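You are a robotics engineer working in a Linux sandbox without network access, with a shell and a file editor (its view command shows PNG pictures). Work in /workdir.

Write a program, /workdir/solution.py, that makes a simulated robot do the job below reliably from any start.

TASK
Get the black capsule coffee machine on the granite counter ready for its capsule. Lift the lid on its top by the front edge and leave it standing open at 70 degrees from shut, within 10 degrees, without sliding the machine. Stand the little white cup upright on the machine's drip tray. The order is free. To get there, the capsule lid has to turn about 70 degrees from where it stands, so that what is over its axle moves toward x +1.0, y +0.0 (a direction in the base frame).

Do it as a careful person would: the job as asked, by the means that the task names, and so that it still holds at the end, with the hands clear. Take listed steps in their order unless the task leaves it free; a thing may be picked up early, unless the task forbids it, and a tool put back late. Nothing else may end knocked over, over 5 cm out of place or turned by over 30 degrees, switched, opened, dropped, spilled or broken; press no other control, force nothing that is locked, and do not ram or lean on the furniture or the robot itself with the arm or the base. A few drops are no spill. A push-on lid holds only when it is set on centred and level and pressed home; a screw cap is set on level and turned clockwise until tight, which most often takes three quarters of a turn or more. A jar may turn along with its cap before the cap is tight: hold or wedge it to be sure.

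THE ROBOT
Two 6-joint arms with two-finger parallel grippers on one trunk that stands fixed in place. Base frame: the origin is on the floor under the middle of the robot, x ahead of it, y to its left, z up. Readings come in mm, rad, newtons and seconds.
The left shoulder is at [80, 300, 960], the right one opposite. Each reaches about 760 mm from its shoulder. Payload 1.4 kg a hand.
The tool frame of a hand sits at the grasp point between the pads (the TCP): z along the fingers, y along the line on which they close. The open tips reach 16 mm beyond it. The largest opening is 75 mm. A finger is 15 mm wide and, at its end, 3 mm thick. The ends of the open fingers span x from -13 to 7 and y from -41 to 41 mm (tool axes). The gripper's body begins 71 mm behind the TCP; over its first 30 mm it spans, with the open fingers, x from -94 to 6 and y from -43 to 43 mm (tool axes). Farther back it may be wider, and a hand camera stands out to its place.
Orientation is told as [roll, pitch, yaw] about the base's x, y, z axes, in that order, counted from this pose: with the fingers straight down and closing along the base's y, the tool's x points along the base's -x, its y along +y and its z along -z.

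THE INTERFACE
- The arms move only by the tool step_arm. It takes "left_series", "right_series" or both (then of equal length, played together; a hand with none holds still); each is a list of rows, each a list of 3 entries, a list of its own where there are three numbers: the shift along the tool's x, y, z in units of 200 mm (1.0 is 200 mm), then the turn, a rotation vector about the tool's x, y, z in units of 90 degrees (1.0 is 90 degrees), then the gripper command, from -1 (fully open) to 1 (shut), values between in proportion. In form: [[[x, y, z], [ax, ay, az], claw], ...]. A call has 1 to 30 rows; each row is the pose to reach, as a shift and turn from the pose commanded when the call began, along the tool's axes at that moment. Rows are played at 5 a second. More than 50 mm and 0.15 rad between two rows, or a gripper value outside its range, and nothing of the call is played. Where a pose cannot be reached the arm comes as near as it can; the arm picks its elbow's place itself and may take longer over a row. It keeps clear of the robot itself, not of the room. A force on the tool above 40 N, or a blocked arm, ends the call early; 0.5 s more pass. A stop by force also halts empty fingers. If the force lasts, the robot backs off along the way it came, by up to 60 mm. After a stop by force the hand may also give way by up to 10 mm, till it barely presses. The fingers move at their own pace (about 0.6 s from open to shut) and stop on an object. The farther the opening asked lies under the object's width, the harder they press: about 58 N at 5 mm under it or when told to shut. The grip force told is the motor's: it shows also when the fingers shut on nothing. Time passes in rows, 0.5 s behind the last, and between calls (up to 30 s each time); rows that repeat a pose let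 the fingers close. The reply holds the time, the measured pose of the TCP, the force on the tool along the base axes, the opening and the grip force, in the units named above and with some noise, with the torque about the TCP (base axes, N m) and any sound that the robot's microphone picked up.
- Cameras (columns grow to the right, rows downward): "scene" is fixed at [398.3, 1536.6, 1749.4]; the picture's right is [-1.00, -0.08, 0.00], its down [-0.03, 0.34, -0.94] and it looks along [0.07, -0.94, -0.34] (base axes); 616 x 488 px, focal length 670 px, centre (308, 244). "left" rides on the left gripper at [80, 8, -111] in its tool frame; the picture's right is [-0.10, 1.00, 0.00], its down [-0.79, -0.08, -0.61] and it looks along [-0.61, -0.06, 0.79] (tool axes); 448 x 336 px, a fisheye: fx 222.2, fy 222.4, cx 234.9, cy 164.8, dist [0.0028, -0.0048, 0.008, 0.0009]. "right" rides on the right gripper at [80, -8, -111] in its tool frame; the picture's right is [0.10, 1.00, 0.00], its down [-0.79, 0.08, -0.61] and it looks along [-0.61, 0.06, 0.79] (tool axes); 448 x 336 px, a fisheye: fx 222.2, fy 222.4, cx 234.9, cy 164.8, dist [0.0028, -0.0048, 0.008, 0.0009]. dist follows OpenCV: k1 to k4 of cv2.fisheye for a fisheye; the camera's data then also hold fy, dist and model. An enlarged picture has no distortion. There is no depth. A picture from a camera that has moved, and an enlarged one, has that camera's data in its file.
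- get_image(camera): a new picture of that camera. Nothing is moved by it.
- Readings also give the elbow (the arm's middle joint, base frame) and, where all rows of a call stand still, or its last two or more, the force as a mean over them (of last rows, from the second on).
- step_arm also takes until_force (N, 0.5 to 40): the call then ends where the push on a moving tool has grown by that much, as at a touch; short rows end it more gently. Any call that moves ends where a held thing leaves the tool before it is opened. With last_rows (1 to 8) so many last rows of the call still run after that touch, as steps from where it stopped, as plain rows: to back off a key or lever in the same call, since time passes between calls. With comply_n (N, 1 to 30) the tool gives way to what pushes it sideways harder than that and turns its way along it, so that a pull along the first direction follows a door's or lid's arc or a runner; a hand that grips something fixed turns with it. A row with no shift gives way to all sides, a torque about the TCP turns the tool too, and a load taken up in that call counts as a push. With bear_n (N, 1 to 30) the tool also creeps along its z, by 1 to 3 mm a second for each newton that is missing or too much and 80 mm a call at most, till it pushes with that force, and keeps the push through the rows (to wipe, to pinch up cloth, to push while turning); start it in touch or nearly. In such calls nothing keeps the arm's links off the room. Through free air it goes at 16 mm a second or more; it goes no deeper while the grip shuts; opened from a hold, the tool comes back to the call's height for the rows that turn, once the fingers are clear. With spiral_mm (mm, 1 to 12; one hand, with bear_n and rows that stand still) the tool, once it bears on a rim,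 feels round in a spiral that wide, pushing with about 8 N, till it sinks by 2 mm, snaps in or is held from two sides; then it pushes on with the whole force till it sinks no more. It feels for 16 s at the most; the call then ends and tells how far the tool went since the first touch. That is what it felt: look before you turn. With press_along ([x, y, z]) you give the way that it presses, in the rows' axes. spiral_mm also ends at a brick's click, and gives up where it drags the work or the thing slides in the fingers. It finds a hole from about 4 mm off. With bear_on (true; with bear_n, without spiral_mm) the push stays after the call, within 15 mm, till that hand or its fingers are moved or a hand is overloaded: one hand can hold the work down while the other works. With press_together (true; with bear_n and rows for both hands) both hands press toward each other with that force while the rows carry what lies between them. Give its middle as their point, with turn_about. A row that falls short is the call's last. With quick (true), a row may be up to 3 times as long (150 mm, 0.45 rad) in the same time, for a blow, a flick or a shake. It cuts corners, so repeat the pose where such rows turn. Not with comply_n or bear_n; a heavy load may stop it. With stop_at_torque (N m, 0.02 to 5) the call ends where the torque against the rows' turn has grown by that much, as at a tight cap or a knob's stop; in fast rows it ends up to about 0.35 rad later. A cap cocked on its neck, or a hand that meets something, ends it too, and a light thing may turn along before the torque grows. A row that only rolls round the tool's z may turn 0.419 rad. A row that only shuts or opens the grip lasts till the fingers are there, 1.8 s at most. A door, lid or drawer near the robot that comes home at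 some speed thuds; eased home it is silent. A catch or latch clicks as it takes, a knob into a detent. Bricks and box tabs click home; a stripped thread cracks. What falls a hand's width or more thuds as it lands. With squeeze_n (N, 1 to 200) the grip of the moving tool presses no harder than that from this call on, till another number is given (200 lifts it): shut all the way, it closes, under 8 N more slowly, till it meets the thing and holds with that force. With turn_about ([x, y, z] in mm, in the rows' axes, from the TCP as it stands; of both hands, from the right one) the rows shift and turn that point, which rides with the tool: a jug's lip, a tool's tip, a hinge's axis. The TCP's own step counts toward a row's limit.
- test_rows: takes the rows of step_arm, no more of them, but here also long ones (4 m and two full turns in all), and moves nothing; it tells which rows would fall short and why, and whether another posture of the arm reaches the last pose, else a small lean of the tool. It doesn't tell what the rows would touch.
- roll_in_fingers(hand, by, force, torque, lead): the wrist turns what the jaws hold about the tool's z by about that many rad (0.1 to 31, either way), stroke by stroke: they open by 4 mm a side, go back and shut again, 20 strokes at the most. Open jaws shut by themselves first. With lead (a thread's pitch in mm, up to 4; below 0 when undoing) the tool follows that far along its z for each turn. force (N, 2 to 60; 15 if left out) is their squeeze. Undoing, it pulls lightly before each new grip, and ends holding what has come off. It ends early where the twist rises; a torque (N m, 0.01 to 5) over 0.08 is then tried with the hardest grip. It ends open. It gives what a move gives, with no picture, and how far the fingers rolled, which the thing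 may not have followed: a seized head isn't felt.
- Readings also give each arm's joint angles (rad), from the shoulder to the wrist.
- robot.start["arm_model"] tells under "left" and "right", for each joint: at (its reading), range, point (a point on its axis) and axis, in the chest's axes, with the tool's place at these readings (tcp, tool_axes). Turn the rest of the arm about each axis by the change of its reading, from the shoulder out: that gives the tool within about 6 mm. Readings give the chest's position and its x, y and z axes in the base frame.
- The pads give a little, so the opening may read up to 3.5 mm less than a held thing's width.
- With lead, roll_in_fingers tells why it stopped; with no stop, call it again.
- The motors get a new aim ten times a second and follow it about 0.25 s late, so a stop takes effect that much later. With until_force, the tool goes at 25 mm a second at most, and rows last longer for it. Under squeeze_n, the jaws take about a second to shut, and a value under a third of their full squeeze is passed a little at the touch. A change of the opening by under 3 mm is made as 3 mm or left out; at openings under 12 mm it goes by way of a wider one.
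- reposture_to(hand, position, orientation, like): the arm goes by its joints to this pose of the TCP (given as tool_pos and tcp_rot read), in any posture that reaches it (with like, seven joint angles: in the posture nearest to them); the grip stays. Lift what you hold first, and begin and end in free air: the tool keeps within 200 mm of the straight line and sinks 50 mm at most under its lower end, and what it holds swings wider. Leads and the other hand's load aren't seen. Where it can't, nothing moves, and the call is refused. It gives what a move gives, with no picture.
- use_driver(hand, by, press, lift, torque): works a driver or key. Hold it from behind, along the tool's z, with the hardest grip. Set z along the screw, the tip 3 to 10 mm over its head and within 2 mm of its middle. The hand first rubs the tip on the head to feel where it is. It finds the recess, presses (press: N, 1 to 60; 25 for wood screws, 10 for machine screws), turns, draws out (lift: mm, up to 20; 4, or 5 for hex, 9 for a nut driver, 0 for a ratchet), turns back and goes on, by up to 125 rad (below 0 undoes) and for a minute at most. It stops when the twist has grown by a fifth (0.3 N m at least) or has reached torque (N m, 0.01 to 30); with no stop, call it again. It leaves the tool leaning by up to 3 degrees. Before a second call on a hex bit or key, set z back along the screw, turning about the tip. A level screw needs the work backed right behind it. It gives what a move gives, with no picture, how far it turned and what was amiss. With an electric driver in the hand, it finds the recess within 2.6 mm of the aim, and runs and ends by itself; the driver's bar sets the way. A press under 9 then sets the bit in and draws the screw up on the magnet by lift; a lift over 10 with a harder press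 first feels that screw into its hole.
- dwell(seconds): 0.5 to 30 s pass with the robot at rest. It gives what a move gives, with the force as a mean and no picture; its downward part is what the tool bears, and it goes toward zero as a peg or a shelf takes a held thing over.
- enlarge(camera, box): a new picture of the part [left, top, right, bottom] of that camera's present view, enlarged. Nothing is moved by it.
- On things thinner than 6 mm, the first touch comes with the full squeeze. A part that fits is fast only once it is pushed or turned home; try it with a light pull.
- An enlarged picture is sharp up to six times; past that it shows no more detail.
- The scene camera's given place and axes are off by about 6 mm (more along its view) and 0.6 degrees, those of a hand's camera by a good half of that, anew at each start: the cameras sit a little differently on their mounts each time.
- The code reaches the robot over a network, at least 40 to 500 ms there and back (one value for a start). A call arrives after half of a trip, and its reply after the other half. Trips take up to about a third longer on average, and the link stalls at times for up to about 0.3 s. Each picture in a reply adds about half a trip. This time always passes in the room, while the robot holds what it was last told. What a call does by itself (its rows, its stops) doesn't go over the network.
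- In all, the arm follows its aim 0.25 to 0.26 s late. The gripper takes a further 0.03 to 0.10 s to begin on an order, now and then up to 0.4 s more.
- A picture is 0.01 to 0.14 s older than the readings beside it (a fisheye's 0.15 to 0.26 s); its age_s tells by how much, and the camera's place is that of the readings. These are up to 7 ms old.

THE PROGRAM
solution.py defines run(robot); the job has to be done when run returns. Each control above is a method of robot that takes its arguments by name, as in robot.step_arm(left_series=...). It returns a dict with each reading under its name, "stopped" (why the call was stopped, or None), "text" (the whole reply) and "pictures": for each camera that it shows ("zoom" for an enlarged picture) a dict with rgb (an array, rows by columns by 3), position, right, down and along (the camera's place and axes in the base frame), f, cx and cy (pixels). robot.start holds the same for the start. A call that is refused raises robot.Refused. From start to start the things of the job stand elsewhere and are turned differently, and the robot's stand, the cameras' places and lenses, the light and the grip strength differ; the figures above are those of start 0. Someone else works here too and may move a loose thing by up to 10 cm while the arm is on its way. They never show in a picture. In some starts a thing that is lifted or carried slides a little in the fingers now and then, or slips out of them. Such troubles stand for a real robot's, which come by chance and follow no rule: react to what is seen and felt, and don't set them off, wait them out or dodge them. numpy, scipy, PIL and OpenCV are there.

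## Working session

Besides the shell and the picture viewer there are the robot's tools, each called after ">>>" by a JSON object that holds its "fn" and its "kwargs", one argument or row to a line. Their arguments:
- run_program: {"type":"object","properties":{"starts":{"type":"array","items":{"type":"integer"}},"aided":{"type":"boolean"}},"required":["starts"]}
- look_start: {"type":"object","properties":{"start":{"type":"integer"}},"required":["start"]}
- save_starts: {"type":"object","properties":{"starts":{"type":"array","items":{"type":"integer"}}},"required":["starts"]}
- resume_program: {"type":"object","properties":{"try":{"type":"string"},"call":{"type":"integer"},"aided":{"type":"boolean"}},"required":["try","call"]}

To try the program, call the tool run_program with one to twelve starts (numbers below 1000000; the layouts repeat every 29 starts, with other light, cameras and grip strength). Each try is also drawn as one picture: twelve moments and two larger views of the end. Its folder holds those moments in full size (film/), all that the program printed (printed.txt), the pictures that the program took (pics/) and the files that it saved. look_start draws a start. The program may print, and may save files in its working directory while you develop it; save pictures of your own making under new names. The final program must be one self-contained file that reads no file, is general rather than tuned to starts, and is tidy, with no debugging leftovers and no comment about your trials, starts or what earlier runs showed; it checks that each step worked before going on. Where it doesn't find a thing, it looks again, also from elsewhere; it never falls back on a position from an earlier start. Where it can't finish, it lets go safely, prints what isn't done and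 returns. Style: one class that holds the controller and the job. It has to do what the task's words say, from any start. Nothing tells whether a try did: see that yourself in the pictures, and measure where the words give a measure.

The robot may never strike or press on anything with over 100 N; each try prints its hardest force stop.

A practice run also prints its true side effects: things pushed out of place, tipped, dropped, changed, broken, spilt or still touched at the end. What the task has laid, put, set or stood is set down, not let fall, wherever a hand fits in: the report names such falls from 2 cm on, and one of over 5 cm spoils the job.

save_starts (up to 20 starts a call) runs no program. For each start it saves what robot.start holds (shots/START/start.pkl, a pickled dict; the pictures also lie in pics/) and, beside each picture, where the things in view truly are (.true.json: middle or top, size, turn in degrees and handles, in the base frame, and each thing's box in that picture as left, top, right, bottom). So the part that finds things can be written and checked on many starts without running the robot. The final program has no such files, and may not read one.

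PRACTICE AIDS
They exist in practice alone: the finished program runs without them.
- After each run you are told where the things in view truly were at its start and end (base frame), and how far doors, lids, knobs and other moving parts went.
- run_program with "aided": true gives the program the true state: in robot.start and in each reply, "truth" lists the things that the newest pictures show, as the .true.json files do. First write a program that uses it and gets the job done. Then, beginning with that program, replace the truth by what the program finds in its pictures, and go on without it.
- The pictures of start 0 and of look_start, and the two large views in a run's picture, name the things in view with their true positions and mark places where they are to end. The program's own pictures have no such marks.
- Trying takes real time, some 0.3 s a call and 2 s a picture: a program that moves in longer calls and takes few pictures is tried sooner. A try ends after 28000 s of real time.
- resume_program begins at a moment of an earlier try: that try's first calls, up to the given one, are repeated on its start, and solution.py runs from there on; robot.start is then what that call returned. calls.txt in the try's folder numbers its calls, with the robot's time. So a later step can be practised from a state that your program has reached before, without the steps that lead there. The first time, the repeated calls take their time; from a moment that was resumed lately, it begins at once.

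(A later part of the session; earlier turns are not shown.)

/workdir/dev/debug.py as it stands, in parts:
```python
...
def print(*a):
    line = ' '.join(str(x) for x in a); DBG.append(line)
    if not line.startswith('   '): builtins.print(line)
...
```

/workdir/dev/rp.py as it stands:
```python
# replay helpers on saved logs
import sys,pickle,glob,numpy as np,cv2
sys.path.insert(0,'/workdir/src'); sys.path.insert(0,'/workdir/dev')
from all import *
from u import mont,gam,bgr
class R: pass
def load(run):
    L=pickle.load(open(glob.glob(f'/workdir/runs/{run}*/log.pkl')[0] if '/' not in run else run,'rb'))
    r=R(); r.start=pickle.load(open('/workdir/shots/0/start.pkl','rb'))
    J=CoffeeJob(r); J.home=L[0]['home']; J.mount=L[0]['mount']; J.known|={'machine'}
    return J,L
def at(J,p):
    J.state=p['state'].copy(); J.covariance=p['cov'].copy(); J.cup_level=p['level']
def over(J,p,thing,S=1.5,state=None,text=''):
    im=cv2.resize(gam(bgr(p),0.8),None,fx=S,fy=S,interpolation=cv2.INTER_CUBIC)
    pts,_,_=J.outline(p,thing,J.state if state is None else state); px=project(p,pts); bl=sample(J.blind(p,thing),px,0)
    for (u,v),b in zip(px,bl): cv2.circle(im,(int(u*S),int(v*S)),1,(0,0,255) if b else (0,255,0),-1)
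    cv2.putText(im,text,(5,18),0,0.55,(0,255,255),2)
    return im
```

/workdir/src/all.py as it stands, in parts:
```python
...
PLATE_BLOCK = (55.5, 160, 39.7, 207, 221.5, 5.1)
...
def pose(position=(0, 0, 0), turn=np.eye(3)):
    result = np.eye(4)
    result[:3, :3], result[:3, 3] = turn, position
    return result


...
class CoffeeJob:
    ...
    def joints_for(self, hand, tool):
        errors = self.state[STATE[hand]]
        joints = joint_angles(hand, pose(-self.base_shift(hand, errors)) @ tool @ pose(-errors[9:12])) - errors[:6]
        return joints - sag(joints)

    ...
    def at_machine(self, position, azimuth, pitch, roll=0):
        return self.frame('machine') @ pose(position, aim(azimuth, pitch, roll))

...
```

>>> {"fn": "run_program", "kwargs": {
  "starts": [17,12,19,13,15,16,22,23,25,26]
}}

```text
start 17: the program ran to its end; ended at 255 s after 135 calls; force stops 0; side effects: none; picture: runs/031_start17/film.png
truly, at the start (base frame, mm): capsule lid middle [608.0, 200.0, 1139.0], turned to -0.0 degrees (shut 0.0, open 75.0); espresso cup middle [584.0, -162.0, 944.0], turned -43.0 degrees; coffee machine drip tray top [557.0, 200.0, 932.0], turned -90.0 degrees; washer program dial middle [476.0, -392.0, 805.0], turned to -0.0 degrees (shut 0.0, open 310.0); detergent drawer middle [545.0, -215.0, 795.0], slid to 0.0 (shut 0.0, open 150.0); washer hot wash button middle [484.0, -502.0, 772.0], slid to -0.0 (shut 0.0, open 2.0); washer fast spin button middle [484.0, -550.0, 772.0], slid to -0.0 (shut 0.0, open 2.0); capsule coffee machine middle [667.0, 200.0, 1017.0], turned -90.0 degrees; washer extra rinse button middle [484.0, -598.0, 772.0], slid to -0.0 (shut 0.0, open 2.0); mild roast capsule middle [670.0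, -100.0, 928.0], turned 0.0 degrees; utensil drawer middle [694.0, 125.0, 784.0], slid to 0.0 (shut 0.0, open 440.0); washer power button middle [484.0, -662.0, 830.0], slid to -0.0 (shut 0.0, open 2.0); washer start button middle [484.0, -662.0, 785.0], slid to -0.0 (shut 0.0, open 2.0); water tank middle [780.0, 200.0, 1012.0], turned -90.0 degrees; foil drawer middle [694.0, 125.0, 625.0], slid to 0.0 (shut 0.0, open 440.0); washer door middle [483.0, -407.0, 475.0], turned to 0.0 degrees (shut 0.0, open 120.0)
truly, at the end (base frame, mm): capsule lid middle [654.0, 200.0, 1182.0], turned to 68.7 degrees (shut 0.0, open 75.0); espresso cup middle [562.0, 196.0, 960.0], turned -11.0 degrees; coffee machine drip tray top [557.0, 200.0, 932.0], turned -90.0 degrees; espresso button middle [541.0, 236.0, 1102.0], slid to -0.0 (shut 0.0, open 2.0); long coffee button middle [541.0, 164.0, 1102.0], slid to -0.0 (shut 0.0, open 2.0); capsule coffee machine middle [667.0, 200.0, 1017.0], turned -90.0 degrees; mild roast capsule middle [670.0, -100.0, 928.0], turned 0.0 degrees; water tank middle [780.0, 200.0, 1012.0], turned -90.0 degrees
truly, parts that move: capsule lid turns from 0 (shut) to 75 (open) degrees: -0 at the start, -0 to 68.7 on the way, 68.7 at the end; washer program dial turns from 0 (shut) to 310 (open) degrees: -0 at the start, -0 to -0 on the way, -0 at the end; detergent drawer slides from 0 (shut) to 150 (open) mm: 0 at the start, 0 to 0 on the way, 0 at the end; washer hot wash button slides from 0 (shut) to 2 (open) mm: -0 at the start, -0 to -0 on the way, -0 at the end; washer fast spin button slides from 0 (shut) to 2 (open) mm: -0 at the start, -0 to -0 on the way, -0 at the end; washer extra rinse button slides from 0 (shut) to 2 (open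) mm: -0 at the start, -0 to -0 on the way, -0 at the end; utensil drawer slides from 0 (shut) to 440 (open) mm: 0 at the start, 0 to 0 on the way, 0 at the end; washer power button slides from 0 (shut) to 2 (open) mm: -0 at the start, -0 to -0 on the way, -0 at the end
The lid stands open at 69 degrees.
The cup stands on the drip tray.

start 12: the program ran to its end; ended at 215 s after 136 calls; force stops 0; side effects: none; picture: runs/031_start12/film.png
truly, at the start (base frame, mm): capsule lid middle [608.0, 100.0, 1139.0], turned to -0.0 degrees (shut 0.0, open 75.0); espresso cup middle [517.0, -182.0, 944.0], turned 100.0 degrees; coffee machine drip tray top [557.0, 100.0, 932.0], turned -90.0 degrees; detergent drawer middle [545.0, -315.0, 795.0], slid to 0.0 (shut 0.0, open 150.0); washer program dial middle [476.0, -492.0, 805.0], turned to -0.0 degrees (shut 0.0, open 310.0); mild roast capsule middle [670.0, -200.0, 928.0], turned 0.0 degrees; washer hot wash button middle [484.0, -602.0, 772.0], slid to -0.0 (shut 0.0, open 2.0); capsule coffee machine middle [667.0, 100.0, 1017.0], turned -90.0 degrees; washer fast spin button middle [484.0, -650.0, 772.0], slid to -0.0 (shut 0.0, open 2.0); utensil drawer middle [694.0, 25.0, 784.0], slid to 0.0 (shut 0.0, open 440.0); washer extra rinse button middle [484.0, -698.0, 772.0], slid to -0.0 (shut 0.0, open 2.0); water tank middle [780.0, 100.0, 1012.0], turned -90.0 degrees
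truly, at the end (base frame, mm): capsule lid middle [655.0, 100.0, 1182.0], turned to 69.5 degrees (shut 0.0, open 75.0); espresso cup middle [544.0, 97.0, 960.0], turned 176.0 degrees; coffee machine drip tray top [557.0, 99.0, 932.0], turned -90.0 degrees; espresso button middle [541.0, 135.0, 1102.0], slid to -0.0 (shut 0.0, open 2.0); long coffee button middle [542.0, 63.0, 1102.0], slid to -0.0 (shut 0.0, open 2.0); mild roast capsule middle [670.0, -200.0, 928.0], turned 0.0 degrees; capsule coffee machine middle [667.0, 100.0, 1017.0], turned -90.0 degrees
truly, parts that move: capsule lid turns from 0 (shut) to 75 (open) degrees: -0 at the start, -0 to 69.5 on the way, 69.5 at the end; detergent drawer slides from 0 (shut) to 150 (open) mm: 0 at the start, 0 to 0 on the way, 0 at the end; washer program dial turns from 0 (shut) to 310 (open) degrees: -0 at the start, -0 to -0 on the way, -0 at the end; washer hot wash button slides from 0 (shut) to 2 (open) mm: -0 at the start, -0 to -0 on the way, -0 at the end; washer fast spin button slides from 0 (shut) to 2 (open) mm: -0 at the start, -0 to -0 on the way, -0 at the end; utensil drawer slides from 0 (shut) to 440 (open) mm: 0 at the start, 0 to 0 on the way, 0 at the end; washer extra rinse button slides from 0 (shut) to 2 (open) mm: -0 at the start, -0 to -0 on the way, -0 at the end; espresso button slides from 0 (shut) to 2 (open) mm: -0 at the start, -0 to -0 on the way, -0 at the end
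The lid stands open at 71 degrees.
The cup stands on the drip tray.

start 19: the program ran to its end; ended at 229 s after 132 calls; force stops 0; side effects: none; picture: runs/031_start19/film.png
truly, at the start (base frame, mm): capsule lid middle [608.0, 200.0, 1139.0], turned to -0.0 degrees (shut 0.0, open 75.0); espresso cup middle [521.0, -189.0, 944.0], turned -142.0 degrees; coffee machine drip tray top [557.0, 200.0, 932.0], turned -90.0 degrees; washer program dial middle [476.0, -392.0, 805.0], turned to -0.0 degrees (shut 0.0, open 310.0); detergent drawer middle [545.0, -215.0, 795.0], slid to 0.0 (shut 0.0, open 150.0); washer hot wash button middle [484.0, -502.0, 772.0], slid to -0.0 (shut 0.0, open 2.0); washer fast spin button middle [484.0, -550.0, 772.0], slid to -0.0 (shut 0.0, open 2.0); capsule coffee machine middle [667.0, 200.0, 1017.0], turned -90.0 degrees; washer extra rinse button middle [484.0, -598.0, 772.0], slid to -0.0 (shut 0.0, open 2.0); mild roast capsule middle [670.0, -100.0, 928.0], turned 0.0 degrees; utensil drawer middle [694.0, 125.0, 784.0], slid to 0.0 (shut 0.0, open 440.0); washer power button middle [484.0, -662.0, 830.0], slid to -0.0 (shut 0.0, open 2.0); washer start button middle [484.0, -662.0, 785.0], slid to -0.0 (shut 0.0, open 2.0); water tank middle [780.0, 200.0, 1012.0], turned -90.0 degrees; foil drawer middle [694.0, 125.0, 625.0], slid to 0.0 (shut 0.0, open 440.0); washer door middle [483.0, -407.0, 475.0], turned to 0.0 degrees (shut 0.0, open 120.0)
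truly, at the end (base frame, mm): capsule lid middle [653.0, 200.0, 1182.0], turned to 67.6 degrees (shut 0.0, open 75.0); espresso cup middle [541.0, 202.0, 960.0], turned 175.0 degrees; coffee machine drip tray top [557.0, 200.0, 932.0], turned -90.0 degrees; espresso button middle [541.0, 236.0, 1102.0], slid to -0.0 (shut 0.0, open 2.0); long coffee button middle [541.0, 164.0, 1102.0], slid to -0.0 (shut 0.0, open 2.0); capsule coffee machine middle [667.0, 200.0, 1017.0], turned -90.0 degrees; detergent drawer middle [545.0, -215.0, 795.0], slid to 0.0 (shut 0.0, open 150.0); mild roast capsule middle [670.0, -100.0, 928.0], turned 0.0 degrees; water tank middle [780.0, 200.0, 1012.0], turned -90.0 degrees
truly, parts that move: capsule lid turns from 0 (shut) to 75 (open) degrees: -0 at the start, -0 to 67.6 on the way, 67.6 at the end; washer program dial turns from 0 (shut) to 310 (open) degrees: -0 at the start, -0 to -0 on the way, -0 at the end; detergent drawer slides from 0 (shut) to 150 (open) mm: 0 at the start, 0 to 0 on the way, 0 at the end; washer hot wash button slides from 0 (shut) to 2 (open) mm: -0 at the start, -0 to -0 on the way, -0 at the end; washer fast spin button slides from 0 (shut) to 2 (open) mm: -0 at the start, -0 to -0 on the way, -0 at the end; washer extra rinse button slides from 0 (shut) to 2 (open) mm: -0 at the start, -0 to -0 on the way, -0 at the end; utensil drawer slides from 0 (shut) to 440 (open) mm: 0 at the start, 0 to 0 on the way, 0 at the end; washer power button slides from 0 (shut) to 2 (open) mm: -0 at the start, -0 to -0 on the way, -0 at the end
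The lid stands open at 68 degrees.
The cup stands on the drip tray.

start 13: the program ran to its end; ended at 360 s after 212 calls; force stops 0; side effects: none; picture: runs/031_start13/film.png
truly, at the start (base frame, mm): capsule lid middle [608.0, 100.0, 1139.0], turned to -0.0 degrees (shut 0.0, open 75.0); espresso cup middle [555.0, -74.0, 944.0], turned 142.0 degrees; coffee machine drip tray top [557.0, 100.0, 932.0], turned -90.0 degrees; detergent drawer middle [545.0, -315.0, 795.0], slid to 0.0 (shut 0.0, open 150.0); washer program dial middle [476.0, -492.0, 805.0], turned to -0.0 degrees (shut 0.0, open 310.0); espresso button middle [541.0, 136.0, 1102.0], slid to -0.0 (shut 0.0, open 2.0); washer hot wash button middle [484.0, -602.0, 772.0], slid to -0.0 (shut 0.0, open 2.0); long coffee button middle [541.0, 64.0, 1102.0], slid to -0.0 (shut 0.0, open 2.0); capsule coffee machine middle [667.0, 100.0, 1017.0], turned -90.0 degrees; washer fast spin button middle [484.0, -650.0, 772.0], slid to -0.0 (shut 0.0, open 2.0); utensil drawer middle [694.0, 25.0, 784.0], slid to 0.0 (shut 0.0, open 440.0); washer extra rinse button middle [484.0, -698.0, 772.0], slid to -0.0 (shut 0.0, open 2.0); water tank middle [780.0, 100.0, 1012.0], turned -90.0 degrees
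truly, at the end (base frame, mm): capsule lid middle [654.0, 100.0, 1182.0], turned to 68.7 degrees (shut 0.0, open 75.0); espresso cup middle [543.0, 99.0, 960.0], turned -169.0 degrees; coffee machine drip tray top [557.0, 100.0, 932.0], turned -90.0 degrees; espresso button middle [541.0, 136.0, 1102.0], slid to -0.0 (shut 0.0, open 2.0); long coffee button middle [541.0, 64.0, 1102.0], slid to -0.0 (shut 0.0, open 2.0); mild roast capsule middle [670.0, -200.0, 928.0], turned 0.0 degrees; capsule coffee machine middle [667.0, 100.0, 1017.0], turned -90.0 degrees
truly, parts that move: capsule lid turns from 0 (shut) to 75 (open) degrees: -0 at the start, -0 to 68.7 on the way, 68.7 at the end; detergent drawer slides from 0 (shut) to 150 (open) mm: 0 at the start, 0 to 0 on the way, 0 at the end; washer program dial turns from 0 (shut) to 310 (open) degrees: -0 at the start, -0 to -0 on the way, -0 at the end; espresso button slides from 0 (shut) to 2 (open) mm: -0 at the start, -0 to -0 on the way, -0 at the end; washer hot wash button slides from 0 (shut) to 2 (open) mm: -0 at the start, -0 to -0 on the way, -0 at the end; long coffee button slides from 0 (shut) to 2 (open) mm: -0 at the start, -0 to -0 on the way, -0 at the end; washer fast spin button slides from 0 (shut) to 2 (open) mm: -0 at the start, -0 to -0 on the way, -0 at the end; utensil drawer slides from 0 (shut) to 440 (open) mm: 0 at the start, 0 to 0 on the way, 0 at the end
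The cup has met something.
The cup has met something.
The lid stands open at 70 degrees.
The cup stands on the drip tray.

start 15: the program ran to its end; ended at 336 s after 184 calls; force stops 0; side effects: none; picture: runs/031_start15/film.png
truly, at the start (base frame, mm): capsule lid middle [608.0, 100.0, 1139.0], turned to -0.0 degrees (shut 0.0, open 75.0); espresso cup middle [588.0, -82.0, 944.0], turned -96.0 degrees; coffee machine drip tray top [557.0, 100.0, 932.0], turned -90.0 degrees; detergent drawer middle [545.0, -315.0, 795.0], slid to 0.0 (shut 0.0, open 150.0); washer program dial middle [476.0, -492.0, 805.0], turned to -0.0 degrees (shut 0.0, open 310.0); mild roast capsule middle [670.0, -200.0, 928.0], turned 0.0 degrees; espresso button middle [541.0, 136.0, 1102.0], slid to -0.0 (shut 0.0, open 2.0); washer hot wash button middle [484.0, -602.0, 772.0], slid to -0.0 (shut 0.0, open 2.0); long coffee button middle [541.0, 64.0, 1102.0], slid to -0.0 (shut 0.0, open 2.0); capsule coffee machine middle [667.0, 100.0, 1017.0], turned -90.0 degrees; washer fast spin button middle [484.0, -650.0, 772.0], slid to -0.0 (shut 0.0, open 2.0); utensil drawer middle [694.0, 25.0, 784.0], slid to 0.0 (shut 0.0, open 440.0); washer extra rinse button middle [484.0, -698.0, 772.0], slid to -0.0 (shut 0.0, open 2.0); water tank middle [780.0, 100.0, 1012.0], turned -90.0 degrees
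truly, at the end (base frame, mm): capsule lid middle [655.0, 100.0, 1182.0], turned to 70.1 degrees (shut 0.0, open 75.0); espresso cup middle [567.0, 103.0, 960.0], turned 17.0 degrees; coffee machine drip tray top [557.0, 100.0, 932.0], turned -90.0 degrees; espresso button middle [541.0, 136.0, 1102.0], slid to -0.0 (shut 0.0, open 2.0); long coffee button middle [541.0, 64.0, 1102.0], slid to -0.0 (shut 0.0, open 2.0); mild roast capsule middle [670.0, -200.0, 928.0], turned 0.0 degrees; capsule coffee machine middle [667.0, 100.0, 1017.0], turned -90.0 degrees
truly, parts that move: capsule lid turns from 0 (shut) to 75 (open) degrees: -0 at the start, -0 to 70.1 on the way, 70.1 at the end; detergent drawer slides from 0 (shut) to 150 (open) mm: 0 at the start, 0 to 0 on the way, 0 at the end; washer program dial turns from 0 (shut) to 310 (open) degrees: -0 at the start, -0 to -0 on the way, -0 at the end; espresso button slides from 0 (shut) to 2 (open) mm: -0 at the start, -0 to -0 on the way, -0 at the end; washer hot wash button slides from 0 (shut) to 2 (open) mm: -0 at the start, -0 to -0 on the way, -0 at the end; long coffee button slides from 0 (shut) to 2 (open) mm: -0 at the start, -0 to -0 on the way, -0 at the end; washer fast spin button slides from 0 (shut) to 2 (open) mm: -0 at the start, -0 to -0 on the way, -0 at the end; utensil drawer slides from 0 (shut) to 440 (open) mm: 0 at the start, 0 to 0 on the way, 0 at the end
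The cup has slid 6 mm down in the fingers.
The lid stands open at 71 degrees.
The cup stands on the drip tray.

start 16: the program ran to its end; ended at 245 s after 139 calls; force stops 0; side effects: none; picture: runs/031_start16/film.png
truly, at the start (base frame, mm): capsule lid middle [608.0, 100.0, 1139.0], turned to -0.0 degrees (shut 0.0, open 75.0); espresso cup middle [548.0, -114.0, 944.0], turned -104.0 degrees; coffee machine drip tray top [557.0, 100.0, 932.0], turned -90.0 degrees; detergent drawer middle [545.0, -315.0, 795.0], slid to 0.0 (shut 0.0, open 150.0); washer program dial middle [476.0, -492.0, 805.0], turned to -0.0 degrees (shut 0.0, open 310.0); mild roast capsule middle [670.0, -200.0, 928.0], turned 0.0 degrees; washer hot wash button middle [484.0, -602.0, 772.0], slid to -0.0 (shut 0.0, open 2.0); long coffee button middle [541.0, 64.0, 1102.0], slid to -0.0 (shut 0.0, open 2.0); capsule coffee machine middle [667.0, 100.0, 1017.0], turned -90.0 degrees; washer fast spin button middle [484.0, -650.0, 772.0], slid to -0.0 (shut 0.0, open 2.0); utensil drawer middle [694.0, 25.0, 784.0], slid to 0.0 (shut 0.0, open 440.0); washer extra rinse button middle [484.0, -698.0, 772.0], slid to -0.0 (shut 0.0, open 2.0); water tank middle [780.0, 100.0, 1012.0], turned -90.0 degrees
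truly, at the end (base frame, mm): capsule lid middle [658.0, 100.0, 1183.0], turned to 72.7 degrees (shut 0.0, open 75.0); espresso cup middle [562.0, 93.0, 960.0], turned -16.0 degrees; coffee machine drip tray top [557.0, 100.0, 932.0], turned -90.0 degrees; espresso button middle [541.0, 136.0, 1102.0], slid to -0.0 (shut 0.0, open 2.0); long coffee button middle [541.0, 64.0, 1102.0], slid to -0.0 (shut 0.0, open 2.0); mild roast capsule middle [670.0, -200.0, 928.0], turned 0.0 degrees; capsule coffee machine middle [667.0, 100.0, 1017.0], turned -90.0 degrees
truly, parts that move: capsule lid turns from 0 (shut) to 75 (open) degrees: -0 at the start, -0 to 72.7 on the way, 72.7 at the end; detergent drawer slides from 0 (shut) to 150 (open) mm: 0 at the start, 0 to 0 on the way, 0 at the end; washer program dial turns from 0 (shut) to 310 (open) degrees: -0 at the start, -0 to -0 on the way, -0 at the end; washer hot wash button slides from 0 (shut) to 2 (open) mm: -0 at the start, -0 to -0 on the way, -0 at the end; long coffee button slides from 0 (shut) to 2 (open) mm: -0 at the start, -0 to -0 on the way, -0 at the end; washer fast spin button slides from 0 (shut) to 2 (open) mm: -0 at the start, -0 to -0 on the way, -0 at the end; utensil drawer slides from 0 (shut) to 440 (open) mm: 0 at the start, 0 to 0 on the way, 0 at the end; washer extra rinse button slides from 0 (shut) to 2 (open) mm: -0 at the start, -0 to -0 on the way, -0 at the end
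The lid stands open at 73 degrees.
The cup stands on the drip tray.

start 22: the program ran to its end; ended at 275 s after 162 calls; force stops 0; side effects: none; picture: runs/031_start22/film.png
truly, at the start (base frame, mm): capsule lid middle [608.0, 200.0, 1139.0], turned to -0.0 degrees (shut 0.0, open 75.0); espresso cup middle [518.0, -161.0, 944.0], turned -16.0 degrees; coffee machine drip tray top [557.0, 200.0, 932.0], turned -90.0 degrees; washer program dial middle [476.0, -392.0, 805.0], turned to -0.0 degrees (shut 0.0, open 310.0); detergent drawer middle [545.0, -215.0, 795.0], slid to 0.0 (shut 0.0, open 150.0); washer hot wash button middle [484.0, -502.0, 772.0], slid to -0.0 (shut 0.0, open 2.0); washer fast spin button middle [484.0, -550.0, 772.0], slid to -0.0 (shut 0.0, open 2.0); capsule coffee machine middle [667.0, 200.0, 1017.0], turned -90.0 degrees; washer extra rinse button middle [484.0, -598.0, 772.0], slid to -0.0 (shut 0.0, open 2.0); mild roast capsule middle [670.0, -100.0, 928.0], turned 0.0 degrees; utensil drawer middle [694.0, 125.0, 784.0], slid to 0.0 (shut 0.0, open 440.0); washer power button middle [484.0, -662.0, 830.0], slid to -0.0 (shut 0.0, open 2.0); washer start button middle [484.0, -662.0, 785.0], slid to -0.0 (shut 0.0, open 2.0); water tank middle [780.0, 200.0, 1012.0], turned -90.0 degrees; foil drawer middle [694.0, 125.0, 625.0], slid to 0.0 (shut 0.0, open 440.0); washer door middle [483.0, -407.0, 475.0], turned to 0.0 degrees (shut 0.0, open 120.0)
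truly, at the end (base frame, mm): capsule lid middle [657.0, 200.0, 1182.0], turned to 71.5 degrees (shut 0.0, open 75.0); espresso cup middle [559.0, 198.0, 960.0], turned -5.0 degrees; coffee machine drip tray top [557.0, 200.0, 932.0], turned -90.0 degrees; espresso button middle [541.0, 236.0, 1102.0], slid to -0.0 (shut 0.0, open 2.0); long coffee button middle [541.0, 164.0, 1102.0], slid to -0.0 (shut 0.0, open 2.0); capsule coffee machine middle [667.0, 200.0, 1017.0], turned -90.0 degrees; detergent drawer middle [545.0, -215.0, 795.0], slid to 0.0 (shut 0.0, open 150.0); mild roast capsule middle [670.0, -100.0, 928.0], turned 0.0 degrees; water tank middle [780.0, 200.0, 1012.0], turned -90.0 degrees
truly, parts that move: capsule lid turns from 0 (shut) to 75 (open) degrees: -0 at the start, -0 to 71.5 on the way, 71.5 at the end; washer program dial turns from 0 (shut) to 310 (open) degrees: -0 at the start, -0 to -0 on the way, -0 at the end; detergent drawer slides from 0 (shut) to 150 (open) mm: 0 at the start, 0 to 0 on the way, 0 at the end; washer hot wash button slides from 0 (shut) to 2 (open) mm: -0 at the start, -0 to -0 on the way, -0 at the end; washer fast spin button slides from 0 (shut) to 2 (open) mm: -0 at the start, -0 to -0 on the way, -0 at the end; washer extra rinse button slides from 0 (shut) to 2 (open) mm: -0 at the start, -0 to -0 on the way, -0 at the end; utensil drawer slides from 0 (shut) to 440 (open) mm: 0 at the start, 0 to 0 on the way, 0 at the end; washer power button slides from 0 (shut) to 2 (open) mm: -0 at the start, -0 to -0 on the way, -0 at the end
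The left arm stopped early: stopped in row 1 (left hand): the held thing left the tool; the commanded pose is now the measured one
The fingers have no firm hold on the cup.
The cup is no longer where it stood.
The lid stands open at 72 degrees.
The cup stands on the drip tray.

start 23: the program ran to its end; ended at 160 s after 97 calls; force stops 0; side effects: none; picture: runs/031_start23/film.png
truly, at the start (base frame, mm): capsule lid middle [608.0, 100.0, 1139.0], turned to -0.0 degrees (shut 0.0, open 75.0); espresso cup middle [563.0, -53.0, 944.0], turned -40.0 degrees; coffee machine drip tray top [557.0, 100.0, 932.0], turned -90.0 degrees; detergent drawer middle [545.0, -315.0, 795.0], slid to 0.0 (shut 0.0, open 150.0); washer program dial middle [476.0, -492.0, 805.0], turned to -0.0 degrees (shut 0.0, open 310.0); washer hot wash button middle [484.0, -602.0, 772.0], slid to -0.0 (shut 0.0, open 2.0); capsule coffee machine middle [667.0, 100.0, 1017.0], turned -90.0 degrees; washer fast spin button middle [484.0, -650.0, 772.0], slid to -0.0 (shut 0.0, open 2.0); utensil drawer middle [694.0, 25.0, 784.0], slid to 0.0 (shut 0.0, open 440.0); washer extra rinse button middle [484.0, -698.0, 772.0], slid to -0.0 (shut 0.0, open 2.0); water tank middle [780.0, 100.0, 1012.0], turned -90.0 degrees
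truly, at the end (base frame, mm): capsule lid middle [655.0, 100.0, 1182.0], turned to 69.5 degrees (shut 0.0, open 75.0); espresso cup middle [562.0, 92.0, 960.0], turned -40.0 degrees; coffee machine drip tray top [557.0, 100.0, 932.0], turned -90.0 degrees; espresso button middle [541.0, 136.0, 1102.0], slid to -0.0 (shut 0.0, open 2.0); long coffee button middle [541.0, 64.0, 1102.0], slid to -0.0 (shut 0.0, open 2.0); mild roast capsule middle [670.0, -200.0, 928.0], turned 0.0 degrees; capsule coffee machine middle [667.0, 100.0, 1017.0], turned -90.0 degrees
truly, parts that move: capsule lid turns from 0 (shut) to 75 (open) degrees: -0 at the start, -0 to 69.5 on the way, 69.5 at the end; detergent drawer slides from 0 (shut) to 150 (open) mm: 0 at the start, 0 to 0 on the way, 0 at the end; washer program dial turns from 0 (shut) to 310 (open) degrees: -0 at the start, -0 to -0 on the way, -0 at the end; washer hot wash button slides from 0 (shut) to 2 (open) mm: -0 at the start, -0 to -0 on the way, -0 at the end; washer fast spin button slides from 0 (shut) to 2 (open) mm: -0 at the start, -0 to -0 on the way, -0 at the end; utensil drawer slides from 0 (shut) to 440 (open) mm: 0 at the start, 0 to 0 on the way, 0 at the end; washer extra rinse button slides from 0 (shut) to 2 (open) mm: -0 at the start, -0 to -0 on the way, -0 at the end; espresso button slides from 0 (shut) to 2 (open) mm: -0 at the start, -0 to -0 on the way, -0 at the end
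The lid stands open at 71 degrees.
The cup stands on the drip tray.

start 25: the program ran to its end; ended at 448 s after 222 calls; force stops 0; side effects: espresso tipped; espresso tank tipped; espresso was pushed out of place; espresso tank was pushed out of place; espresso cord was pushed out of place; picture: runs/031_start25/film.png
truly, at the start (base frame, mm): capsule lid middle [608.0, 150.0, 1139.0], turned to -0.0 degrees (shut 0.0, open 75.0); espresso cup middle [530.0, -201.0, 944.0], turned -136.0 degrees; coffee machine drip tray top [557.0, 150.0, 932.0], turned -90.0 degrees; detergent drawer middle [545.0, -265.0, 795.0], slid to 0.0 (shut 0.0, open 150.0); washer program dial middle [476.0, -442.0, 805.0], turned to -0.0 degrees (shut 0.0, open 310.0); washer hot wash button middle [484.0, -552.0, 772.0], slid to -0.0 (shut 0.0, open 2.0); mild roast capsule middle [670.0, -150.0, 928.0], turned 0.0 degrees; capsule coffee machine middle [667.0, 150.0, 1017.0], turned -90.0 degrees; washer fast spin button middle [484.0, -600.0, 772.0], slid to -0.0 (shut 0.0, open 2.0); washer extra rinse button middle [484.0, -648.0, 772.0], slid to -0.0 (shut 0.0, open 2.0); utensil drawer middle [694.0, 75.0, 784.0], slid to 0.0 (shut 0.0, open 440.0); water tank middle [780.0, 150.0, 1012.0], turned -90.0 degrees; washer power button middle [484.0, -712.0, 830.0], slid to -0.0 (shut 0.0, open 2.0); washer start button middle [484.0, -712.0, 785.0], slid to -0.0 (shut 0.0, open 2.0); washer door middle [483.0, -457.0, 475.0], turned to 0.0 degrees (shut 0.0, open 120.0)
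truly, at the end (base frame, mm): capsule lid middle [510.0, 438.0, 970.0], turned to 0.0 degrees (shut 0.0, open 75.0); espresso cup middle [540.0, 151.0, 944.0], turned 174.0 degrees; capsule coffee machine middle [599.0, 336.0, 981.0], turned -23.0 degrees; mild roast capsule middle [670.0, -150.0, 928.0], turned 0.0 degrees; water tank middle [660.0, 47.0, 957.0], turned 130.0 degrees
truly, parts that move: capsule lid turns from 0 (shut) to 75 (open) degrees: -0 at the start, -0 to 75 on the way, 0 at the end; detergent drawer slides from 0 (shut) to 150 (open) mm: 0 at the start, 0 to 0 on the way, 0 at the end; washer program dial turns from 0 (shut) to 310 (open) degrees: -0 at the start, -0 to -0 on the way, -0 at the end; washer hot wash button slides from 0 (shut) to 2 (open) mm: -0 at the start, -0 to -0 on the way, -0 at the end; washer fast spin button slides from 0 (shut) to 2 (open) mm: -0 at the start, -0 to -0 on the way, -0 at the end; washer extra rinse button slides from 0 (shut) to 2 (open) mm: -0 at the start, -0 to -0 on the way, -0 at the end; utensil drawer slides from 0 (shut) to 440 (open) mm: 0 at the start, 0 to 0 on the way, 0 at the end; washer power button slides from 0 (shut) to 2 (open) mm: -0 at the start, -0 to -0 on the way, -0 at the end
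The left arm stopped early: out of reach
The cup is no longer where it stood.
Not done: opening the lid (it could not be seen).
The cup stands on the drip tray.

start 26: the program ran to its end; ended at 192 s after 112 calls; force stops 0; side effects: none; picture: runs/031_start26/film.png
truly, at the start (base frame, mm): capsule lid middle [608.0, 200.0, 1139.0], turned to -0.0 degrees (shut 0.0, open 75.0); espresso cup middle [538.0, -200.0, 944.0], turned -26.0 degrees; coffee machine drip tray top [557.0, 200.0, 932.0], turned -90.0 degrees; washer program dial middle [476.0, -392.0, 805.0], turned to -0.0 degrees (shut 0.0, open 310.0); detergent drawer middle [545.0, -215.0, 795.0], slid to 0.0 (shut 0.0, open 150.0); washer hot wash button middle [484.0, -502.0, 772.0], slid to -0.0 (shut 0.0, open 2.0); washer fast spin button middle [484.0, -550.0, 772.0], slid to -0.0 (shut 0.0, open 2.0); capsule coffee machine middle [667.0, 200.0, 1017.0], turned -90.0 degrees; washer extra rinse button middle [484.0, -598.0, 772.0], slid to -0.0 (shut 0.0, open 2.0); mild roast capsule middle [670.0, -100.0, 928.0], turned 0.0 degrees; utensil drawer middle [694.0, 125.0, 784.0], slid to 0.0 (shut 0.0, open 440.0); washer power button middle [484.0, -662.0, 830.0], slid to -0.0 (shut 0.0, open 2.0); washer start button middle [484.0, -662.0, 785.0], slid to -0.0 (shut 0.0, open 2.0); water tank middle [780.0, 200.0, 1012.0], turned -90.0 degrees; foil drawer middle [694.0, 125.0, 625.0], slid to 0.0 (shut 0.0, open 440.0); washer door middle [483.0, -407.0, 475.0], turned to 0.0 degrees (shut 0.0, open 120.0)
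truly, at the end (base frame, mm): capsule lid middle [654.0, 200.0, 1182.0], turned to 68.9 degrees (shut 0.0, open 75.0); espresso cup middle [559.0, 198.0, 960.0], turned -2.0 degrees; coffee machine drip tray top [557.0, 200.0, 932.0], turned -90.0 degrees; espresso button middle [541.0, 236.0, 1102.0], slid to -0.0 (shut 0.0, open 2.0); long coffee button middle [541.0, 164.0, 1102.0], slid to -0.0 (shut 0.0, open 2.0); capsule coffee machine middle [667.0, 200.0, 1017.0], turned -90.0 degrees; mild roast capsule middle [670.0, -100.0, 928.0], turned 0.0 degrees; water tank middle [780.0, 200.0, 1012.0], turned -90.0 degrees
truly, parts that move: capsule lid turns from 0 (shut) to 75 (open) degrees: -0 at the start, -0 to 68.9 on the way, 68.9 at the end; washer program dial turns from 0 (shut) to 310 (open) degrees: -0 at the start, -0 to -0 on the way, -0 at the end; detergent drawer slides from 0 (shut) to 150 (open) mm: 0 at the start, 0 to 0 on the way, 0 at the end; washer hot wash button slides from 0 (shut) to 2 (open) mm: -0 at the start, -0 to -0 on the way, -0 at the end; washer fast spin button slides from 0 (shut) to 2 (open) mm: -0 at the start, -0 to -0 on the way, -0 at the end; washer extra rinse button slides from 0 (shut) to 2 (open) mm: -0 at the start, -0 to -0 on the way, -0 at the end; utensil drawer slides from 0 (shut) to 440 (open) mm: 0 at the start, 0 to 0 on the way, 0 at the end; washer power button slides from 0 (shut) to 2 (open) mm: -0 at the start, -0 to -0 on the way, -0 at the end
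The lid stands open at 70 degrees.
The cup stands on the drip tray.
```

```bash
cd /workdir; grep -v "capsule\|stride" runs/031_start25/dbg.txt | cut -c1-230 | head -90
```

```text
   slide l [ 370.   304.1 1000. ] err [-0.2 -0.4 -2.4] 2.5 F [ 0.6  0.9 -2.4] w 75.0 t 3.6
   sight 0 l fingers 0.81 OK [-1.  -0.3 -2.1]
   slide r [ 370.  -299.4 1000. ] err [ 0.6  0.1 -2.6] 2.7 F [ 2.1 -0.9 -1.4] w 75.0 t 12.0
   sight 1 r fingers 0.77 OK [5.3 0.8 3. ]
   sight 2 r machine 0.88 OK [524.3 146.  915.7  -2.2   0.1]
   sight 3 l machine 0.92 OK [513.1 147.4 915.9  -0.6   0.2]
   sight 4 l lid 0.86 OK [512.9 150.  915.8  -0.6   0.1]
   LID 0.1
   sight 5 l machine 0.69 OK [512.  149.4 915.6  -0.5   0.3]
   sight 6 l machine 0.72 OK [511.4 149.4 915.5  -0.4   0. ]
   sight 7 l machine 0.71 OK [510.4 150.  915.2  -0.2  -0. ]
   grip l 38 37.9 0.0 [  6.4  -8.  267.2] F [-1.1 -0.2 -0.6]
   slide l [ 49.   -7.  235.9] err [-0.8 -0.2 -0.7] 1.1 F [-3.9  0.1 -2. ] w 37.9 t 50.2
   slide l [ 54.7  -7.  231.8] err [-3.4  0.1  0.7] 3.5 F [-6.5  1.1 -2.7] w 37.9 t 51.0
   slide l [ 54.7  -7.  231.8] err [-3.1 -0.1  0.3] 3.1 F [-1.9 -0.2  5.6] w 37.9 t 51.7
   grip l 50 49.9 0.0 [ 53.1  -8.5 238. ] F [0.8 0.6 1.9]
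   slide l [ 58.2  -7.  236.7] err [-2.9 -0.5  0.3] 3.0 F [-8.5 -0.4  1.2] w 49.9 t 53.9
The left arm stopped early: out of reach
   TEXT ["left hand out of reach, approached as far as the arm can: row 1 (row 1: the arm can't take that pose from this posture; short by 0.0 mm and 0.07 rad)"]
   grip l 55 55.0 0.1 [ 55.4  -9.  240.8] F [-1.3  1.  -0.5]
   grip l 59 58.9 0.1 [ 56.   -9.2 241.9] F [-0.3 -0.3  0.5]
   grip l 63 61.9 0.0 [ 56.3  -9.4 242.9] F [-1.5 -0.2  1.6]
   grip l 67 63.3 0.2 [ 56.1  -9.4 243.3] F [-1.6 -0.8  0. ]
   grip l 71 71.0 0.0 [ 56.6  -9.3 245.9] F [0.3 0.5 1.1]
   grip l 75.0 74.5 0.0 [ 57.1  -9.2 247.6] F [ 0.1 -0.1  0.1]
   slide l [ 93.2  -7.  265.3] err [ 12.6   6.4 -20.4] inf F [-7.4  1.  -5.2] w 74.8 t 65.0
   slide l [ 44.3   0.2 287.9] err [ 44.2   3.1 -39.9] inf F [ 6.5 -2.3  3.7] w 74.8 t 66.5
   pic 8
   sight 8 l lid 0.0 REJ [510.4 150.  915.2  -0.2  20. ]
   pic 9
   sight 9 l lid 0.0 REJ [510.4 150.  915.2  -0.2  20. ]
   sight 10 r machine 0.0 REJ [510.4 150.  915.2  -0.2  20. ]
   sight 10 r cup 0.92 OK [ 544.8 -191.4]
   find_cup True 0.93 handle [225.    5.6]
   sight 11 r machine 0.0 REJ [510.2 149.8 915.   -0.2  20. ]
   sight 11 r cup 0.94 OK [ 544.9 -192.1]
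   find_cup True 0.9 handle [220.   17.2]
   PLAN right az 40 open 34 grasp [ 16.8 -22.4  53. ] pitch 42 from [ 544.9 -192.1  915. ] to [522.    9.8 915. ] turn -50 handle [220.   17.2]
   sight 12 r machine 0.0 REJ [510.  149.8 915.   -0.2  20. ]
   sight 12 r cup 1.0 OK [ 543.  -192.6]
   find_cup True 1.0 handle [220.   17.2]
   PLAN right az 40 open 34 grasp [ 16.8 -22.4  53. ] pitch 42 from [ 543.  -192.6  914.9] to [522.   10.1 914.9] turn -50 handle [220.   17.2]
   sight 13 r cup 1.0 OK [ 543.9 -192.5]
   find_cup True 0.98 handle [220.   17.2]
   stands_at True
   slide r [  46.4 -370.4   85. ] err [-0.7 -0.6 -1.1] 1.4 F [2.3 0.7 3.8] w 34.0 t 100.8
   slide r [  52.9 -364.9   53. ] err [-0.2  0.8  0.6] 1.0 F [-1.  -0.9  1.4] w 34.0 t 103.0
   grip r 0 9.0 57.0 [  52.8 -363.9   52.7] F [-2.4 -1.   1.5]
   slide r [  52.  -364.    66.8] err [ 0.5 -1.4  0.6] 1.5 F [ 2.   0.5 -2.9] w 8.8 t 106.7
   pic 14
   sunk -2.0
   slide r [   7.9 -166.7   66.8] err [-2.1 -1.  -0.7] 2.5 F [-6.7 -8.4 -6.2] w 8.8 t 115.4
   pic 15
   sunk -2.0
   slide r [   5.6 -167.5   62.2] err [-0.4  0.2 -5.2] 5.2 F [ 0.5 -0.5  0.6] w 8.8 t 116.3
   slide r [   5.6 -167.5   58.2] err [ 1.   0.1 -1.6] 1.9 F [4.6 4.5 0.3] w 8.8 t 117.0
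   slide r [   5.6 -167.5   54.2] err [0.1 1.4 2.5] 2.9 F [7.8 6.6 1.8] w 8.8 t 117.8
   slide r [   5.6 -167.5   50.2] err [ 0.4 -0.2  5.3] 5.4 F [3.4 4.7 2.1] w 8.8 t 118.6
   grip r 34 33.9 0.0 [   6.6 -167.3   54.9] F [2.9 3.3 1.2]
   slide r [  -2.3 -166.1   86.8] err [ 0.6  0.6 -0.4] 0.9 F [ 4.   4.2 -0.2] w 33.9 t 122.4
   sight 16 r machine 0.0 REJ [509.1 150.2 914.7  -0.2  20. ]
   sight 16 r cup 0.92 OK [526.3  11.6]
   find_cup True 0.94 handle [170.    7.1]
   sight 17 r machine 0.0 REJ [508.6 150.1 914.7  -0.2  20. ]
   sight 17 r cup 0.81 OK [526.6  10. ]
   find_cup True 0.79 handle [170.    0.7]
   sight 18 r machine 0.0 REJ [508.5 150.3 914.8  -0.2  20. ]
   sight 18 r cup 0.98 OK [524.7  12.2]
   find_cup True 0.98 handle [175.   16.7]
   PLAN left az -5 open 75.0 grasp [-5.   0.4 33. ] pitch 12 from [524.7  12.2 914.9] to [556.8 150.  931.9] turn 5 handle [175.   16.7]
   pic 19
   sight 19 l machine 0.0 REJ [508.8 150.2 914.9  -0.2  20. ]
   sight 19 l machine 0.0 REJ [508.8 150.2 914.9  -0.2  20. ]
   pic 20
   sight 20 l machine 0.0 REJ [508.8 150.2 914.9  -0.2  20. ]
   find_cup False 0.11 handle [175.   16.7]
   PLAN left az -5 open 75.0 grasp [-5.   0.4 33. ] pitch 12 from [524.7  12.2 914.9] to [556.8 150.  931.9] turn 5 handle [175.   16.7]
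   find_cup False 0.0 handle [175.   16.7]
   stands_at False
The cup is no longer where it stood.
   sight 22 r machine 0.0 REJ [508.8 150.2 914.9  -0.2  20. ]
   sight 22 r cup 0.0 REJ [524.7  12.2]
   sight 22 r cup 0.94 OK [536.   18.6]
   find_cup True 0.96 handle [170.   14.8]
   PLAN left az -10 open 75.0 grasp [-4.9  0.9 33. ] pitch 12 from [536.   18.6 914.9] to [556.1 149.7 931.9] turn 10 handle [170.   14.8]
   sight 23 l machine 0.0 REJ [508.1 150.  914.9  -0.3  20. ]
   sight 23 l machine 0.0 REJ [508.1 150.  914.9  -0.3  20. ]
   sight 24 l machine 0.0 REJ [508.1 150.  914.9  -0.3  20. ]
   sight 24 l cup 1.0 OK [535.6  16.6]
   find_cup True 0.87 handle [170.  17.]
```

View /workdir/runs/031_start25/film.png

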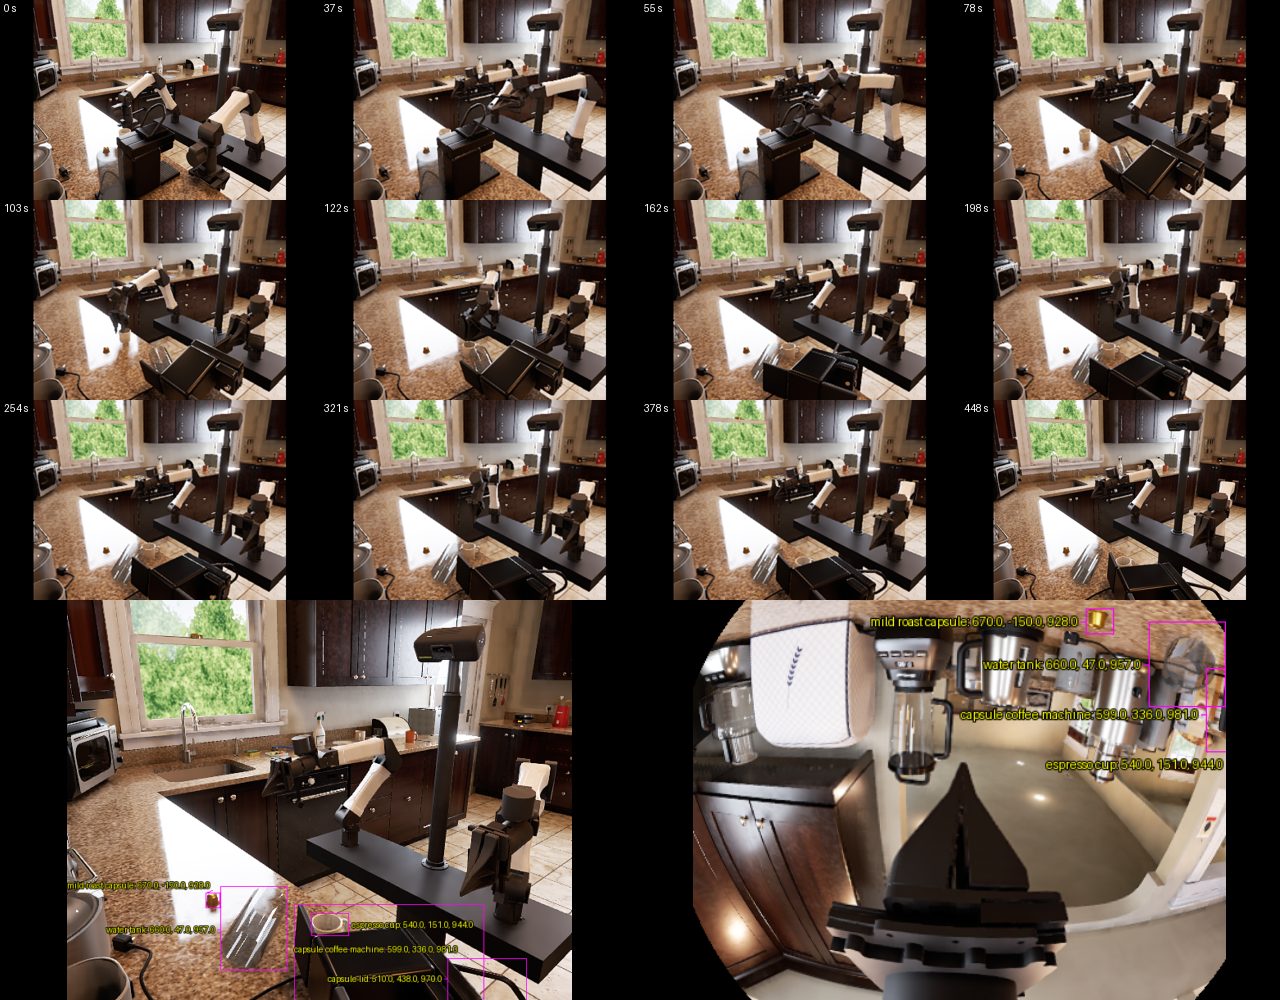

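```bash
cd /workdir; sed -n 22,46p runs/031_start25/calls.txt | cut -c1-260; tail -2 runs/031_start25/dbg.txt; cat > dev/j1.py <<'EOF'
import sys; sys.path.insert(0,'/workdir/dev')
from rp import *
import os
for d in sorted(glob.glob('/workdir/runs/03[01]_*')+glob.glob('/workdir/runs/029_*')):
    J,L=load(d+'/log.pkl'); at(J,L[8]); out=[]
    for pitch,op in ((36,38),(36,50),(39,50),(34,50)):
        T=J.at_machine([PLATE_BLOCK[0]-.5,-4,205],0,pitch,-90)@pose([3,-op/2-2.5,-16])
        out.append(np.degrees(J.joints_for('left',T)))
    print(os.path.basename(d).ljust(12),'y0 %.0f'%J.state[37],out[1],'j4',[round(o[3],1) for o in out],np.degrees(J.state[3:6]))
EOF
python dev/j1.py; python -c "
import pickle,numpy as np
s=pickle.load(open('/workdir/shots/0/start.pkl','rb'))
m=s['arm_model']['left']; print([np.round(np.degrees(j['range']),1) for j in (m['joints'] if 'joints' in m else m)])"
```

```text
22 50.2 s step_arm
23 51.0 s step_arm
24 51.7 s step_arm
25 53.1 s step_arm
26 53.9 s step_arm
27 55.5 s step_arm
28 56.9 s step_arm
29 58.2 s step_arm
30 59.6 s step_arm
31 60.9 s step_arm
32 62.1 s step_arm
33 63.1 s step_arm
34 64.0 s step_arm
35 65.0 s step_arm
36 66.5 s step_arm
37 69.6 s step_arm
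38 69.6 s get_image
39 72.6 s step_arm
40 72.6 s get_image
41 77.8 s step_arm
42 81.6 s step_arm
43 81.7 s get_image
44 84.0 s step_arm
45 86.4 s step_arm
46 86.4 s get_image
   cal left [ 0.  -0.2  0.1  3.7  2.6  0.1] [-0.8  1.6  0.9  2.5  0.3 -1.4 -0.7  0.3 -2.8]
   cal right [-0.2  0.3  0.2  6.8  1.5 -1.2] [ 0.6 -1.7 -0.6  1.3  1.  -0.6  5.7  1.2  2.8]
029_start1   y0 101 [ -23.4   20.4   63.    44.5   18.8 -101.8] j4 [np.float64(42.8), np.float64(44.5), np.float64(51.4), np.float64(40.1)] [ 0.9  0.1 -2.6]
029_start10  y0 99 [ -23.7   19.3   63.6   44.5   18.1 -104.5] j4 [np.float64(42.9), np.float64(44.5), np.float64(51.3), np.float64(40.1)] [ 1.2  1.3 -0.3]
029_start11  y0 101 [ -23.2   21.3   61.3   46.8   18.2 -102.2] j4 [np.float64(45.2), np.float64(46.8), np.float64(53.9), np.float64(42.4)] [-1.2  0.5 -2.1]
029_start19  y0 202 [-10.5  11.5  74.5  40.   10.1 -95.3] j4 [np.float64(38.6), np.float64(40.0), np.float64(46.2), np.float64(36.0)] [ 0.7 -2.  -0.7]
029_start20  y0 151 [-18.7  13.9  70.9  40.9  17.1 -98.1] j4 [np.float64(39.4), np.float64(40.9), np.float64(47.2), np.float64(36.8)] [ 2.1 -2.6 -2.7]
029_start21  y0 102 [ -23.1   18.8   64.3   43.7   17.4 -105.8] j4 [np.float64(42.1), np.float64(43.7), np.float64(50.5), np.float64(39.4)] [1.5 1.  1.9]
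030_start12  y0 100 [ -24.3   17.    66.4   41.    17.8 -100.4] j4 [np.float64(39.5), np.float64(41.0), np.float64(47.6), np.float64(36.8)] [ 4.3  1.4 -4.2]
030_start14  y0 102 [ -23.5   16.3   67.5   40.7   17.6 -107.3] j4 [np.float64(39.2), np.float64(40.7), np.float64(47.2), np.float64(36.5)] [3.9 1.2 3. ]
030_start17  y0 200 [-10.5   9.3  76.5  37.3   9.6 -95.8] j4 [np.float64(36.0), np.float64(37.3), np.float64(43.3), np.float64(33.4)] [ 3.1 -1.9  0.2]
030_start20  y0 150 [-18.8  14.1  70.9  40.6  17.2 -98. ] j4 [np.float64(39.1), np.float64(40.6), np.float64(46.9), np.float64(36.5)] [ 2.1 -2.9 -2.7]
030_start24  y0 101 [ -23.3   19.9   63.3   44.7   18.6 -105.5] j4 [np.float64(43.1), np.float64(44.7), np.float64(51.6), np.float64(40.4)] [ 0.6 -0.5  1.7]
030_start9   y0 101 [ -22.3   22.3   60.3   47.8   16.7 -103.2] j4 [np.float64(46.2), np.float64(47.8), np.float64(55.0), np.float64(43.3)] [-2.5  1.1 -0.3]
031_start12  y0 99 [ -24.4   17.    66.5   41.1   17.8 -100.5] j4 [np.float64(39.6), np.float64(41.1), np.float64(47.6), np.float64(36.9)] [ 4.2  1.4 -4.1]
031_start13  y0 100 [ -25.2   20.2   62.6   45.9   22.5 -104.3] j4 [np.float64(44.3), np.float64(45.9), np.float64(52.8), np.float64(41.5)] [ 0.5 -3.1 -0.5]
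031_start15  y0 100 [ -23.1   20.9   61.8   46.9   18.3 -106.6] j4 [np.float64(45.3), np.float64(46.9), np.float64(53.9), np.float64(42.5)] [-1.5 -0.1  2.8]
031_start16  y0 101 [ -23.5   20.6   62.2   45.3   18.3 -103.3] j4 [np.float64(43.6), np.float64(45.3), np.float64(52.2), np.float64(40.9)] [ 0.6  0.1 -0.6]
031_start17  y0 201 [-10.4   9.3  76.6  37.3   9.6 -95.8] j4 [np.float64(36.0), np.float64(37.3), np.float64(43.3), np.float64(33.4)] [ 3.3 -1.8  0.1]
031_start19  y0 201 [-10.6  11.6  74.3  40.1  10.1 -95.2] j4 [np.float64(38.7), np.float64(40.1), np.float64(46.2), np.float64(36.1)] [ 0.7 -2.1 -0.6]
031_start22  y0 201 [ -9.7  12.5  73.7  40.2   8.3 -92.7] j4 [np.float64(38.8), np.float64(40.2), np.float64(46.3), np.float64(36.2)] [-0.4 -0.9 -2.6]
031_start23  y0 102 [ -23.5   20.5   62.3   46.    19.  -103. ] j4 [np.float64(44.4), np.float64(46.0), np.float64(53.0), np.float64(41.6)] [-0.5 -0.5 -1.1]
031_start25  y0 150 [-16.1  12.1  73.4  37.9  10.3 -99.7] j4 [np.float64(36.5), np.float64(37.9), np.float64(44.0), np.float64(33.9)] [3.4 2.5 0.2]
031_start26  y0 200 [-11.2  11.1  74.6  39.5  11.8 -99.2] j4 [np.float64(38.1), np.float64(39.5), np.float64(45.6), np.float64(35.5)] [ 1.4 -3.6  3.2]Traceback (most recent call last):
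  File "<string>", line 4, in <module>
    m=s['arm_model']['left']; print([np.round(np.degrees(j['range']),1) for j in (m['joints'] if 'joints' in m else m)])
                                                         ~^^^^^^^^^
TypeError: string indices must be integers, not 'str'
```

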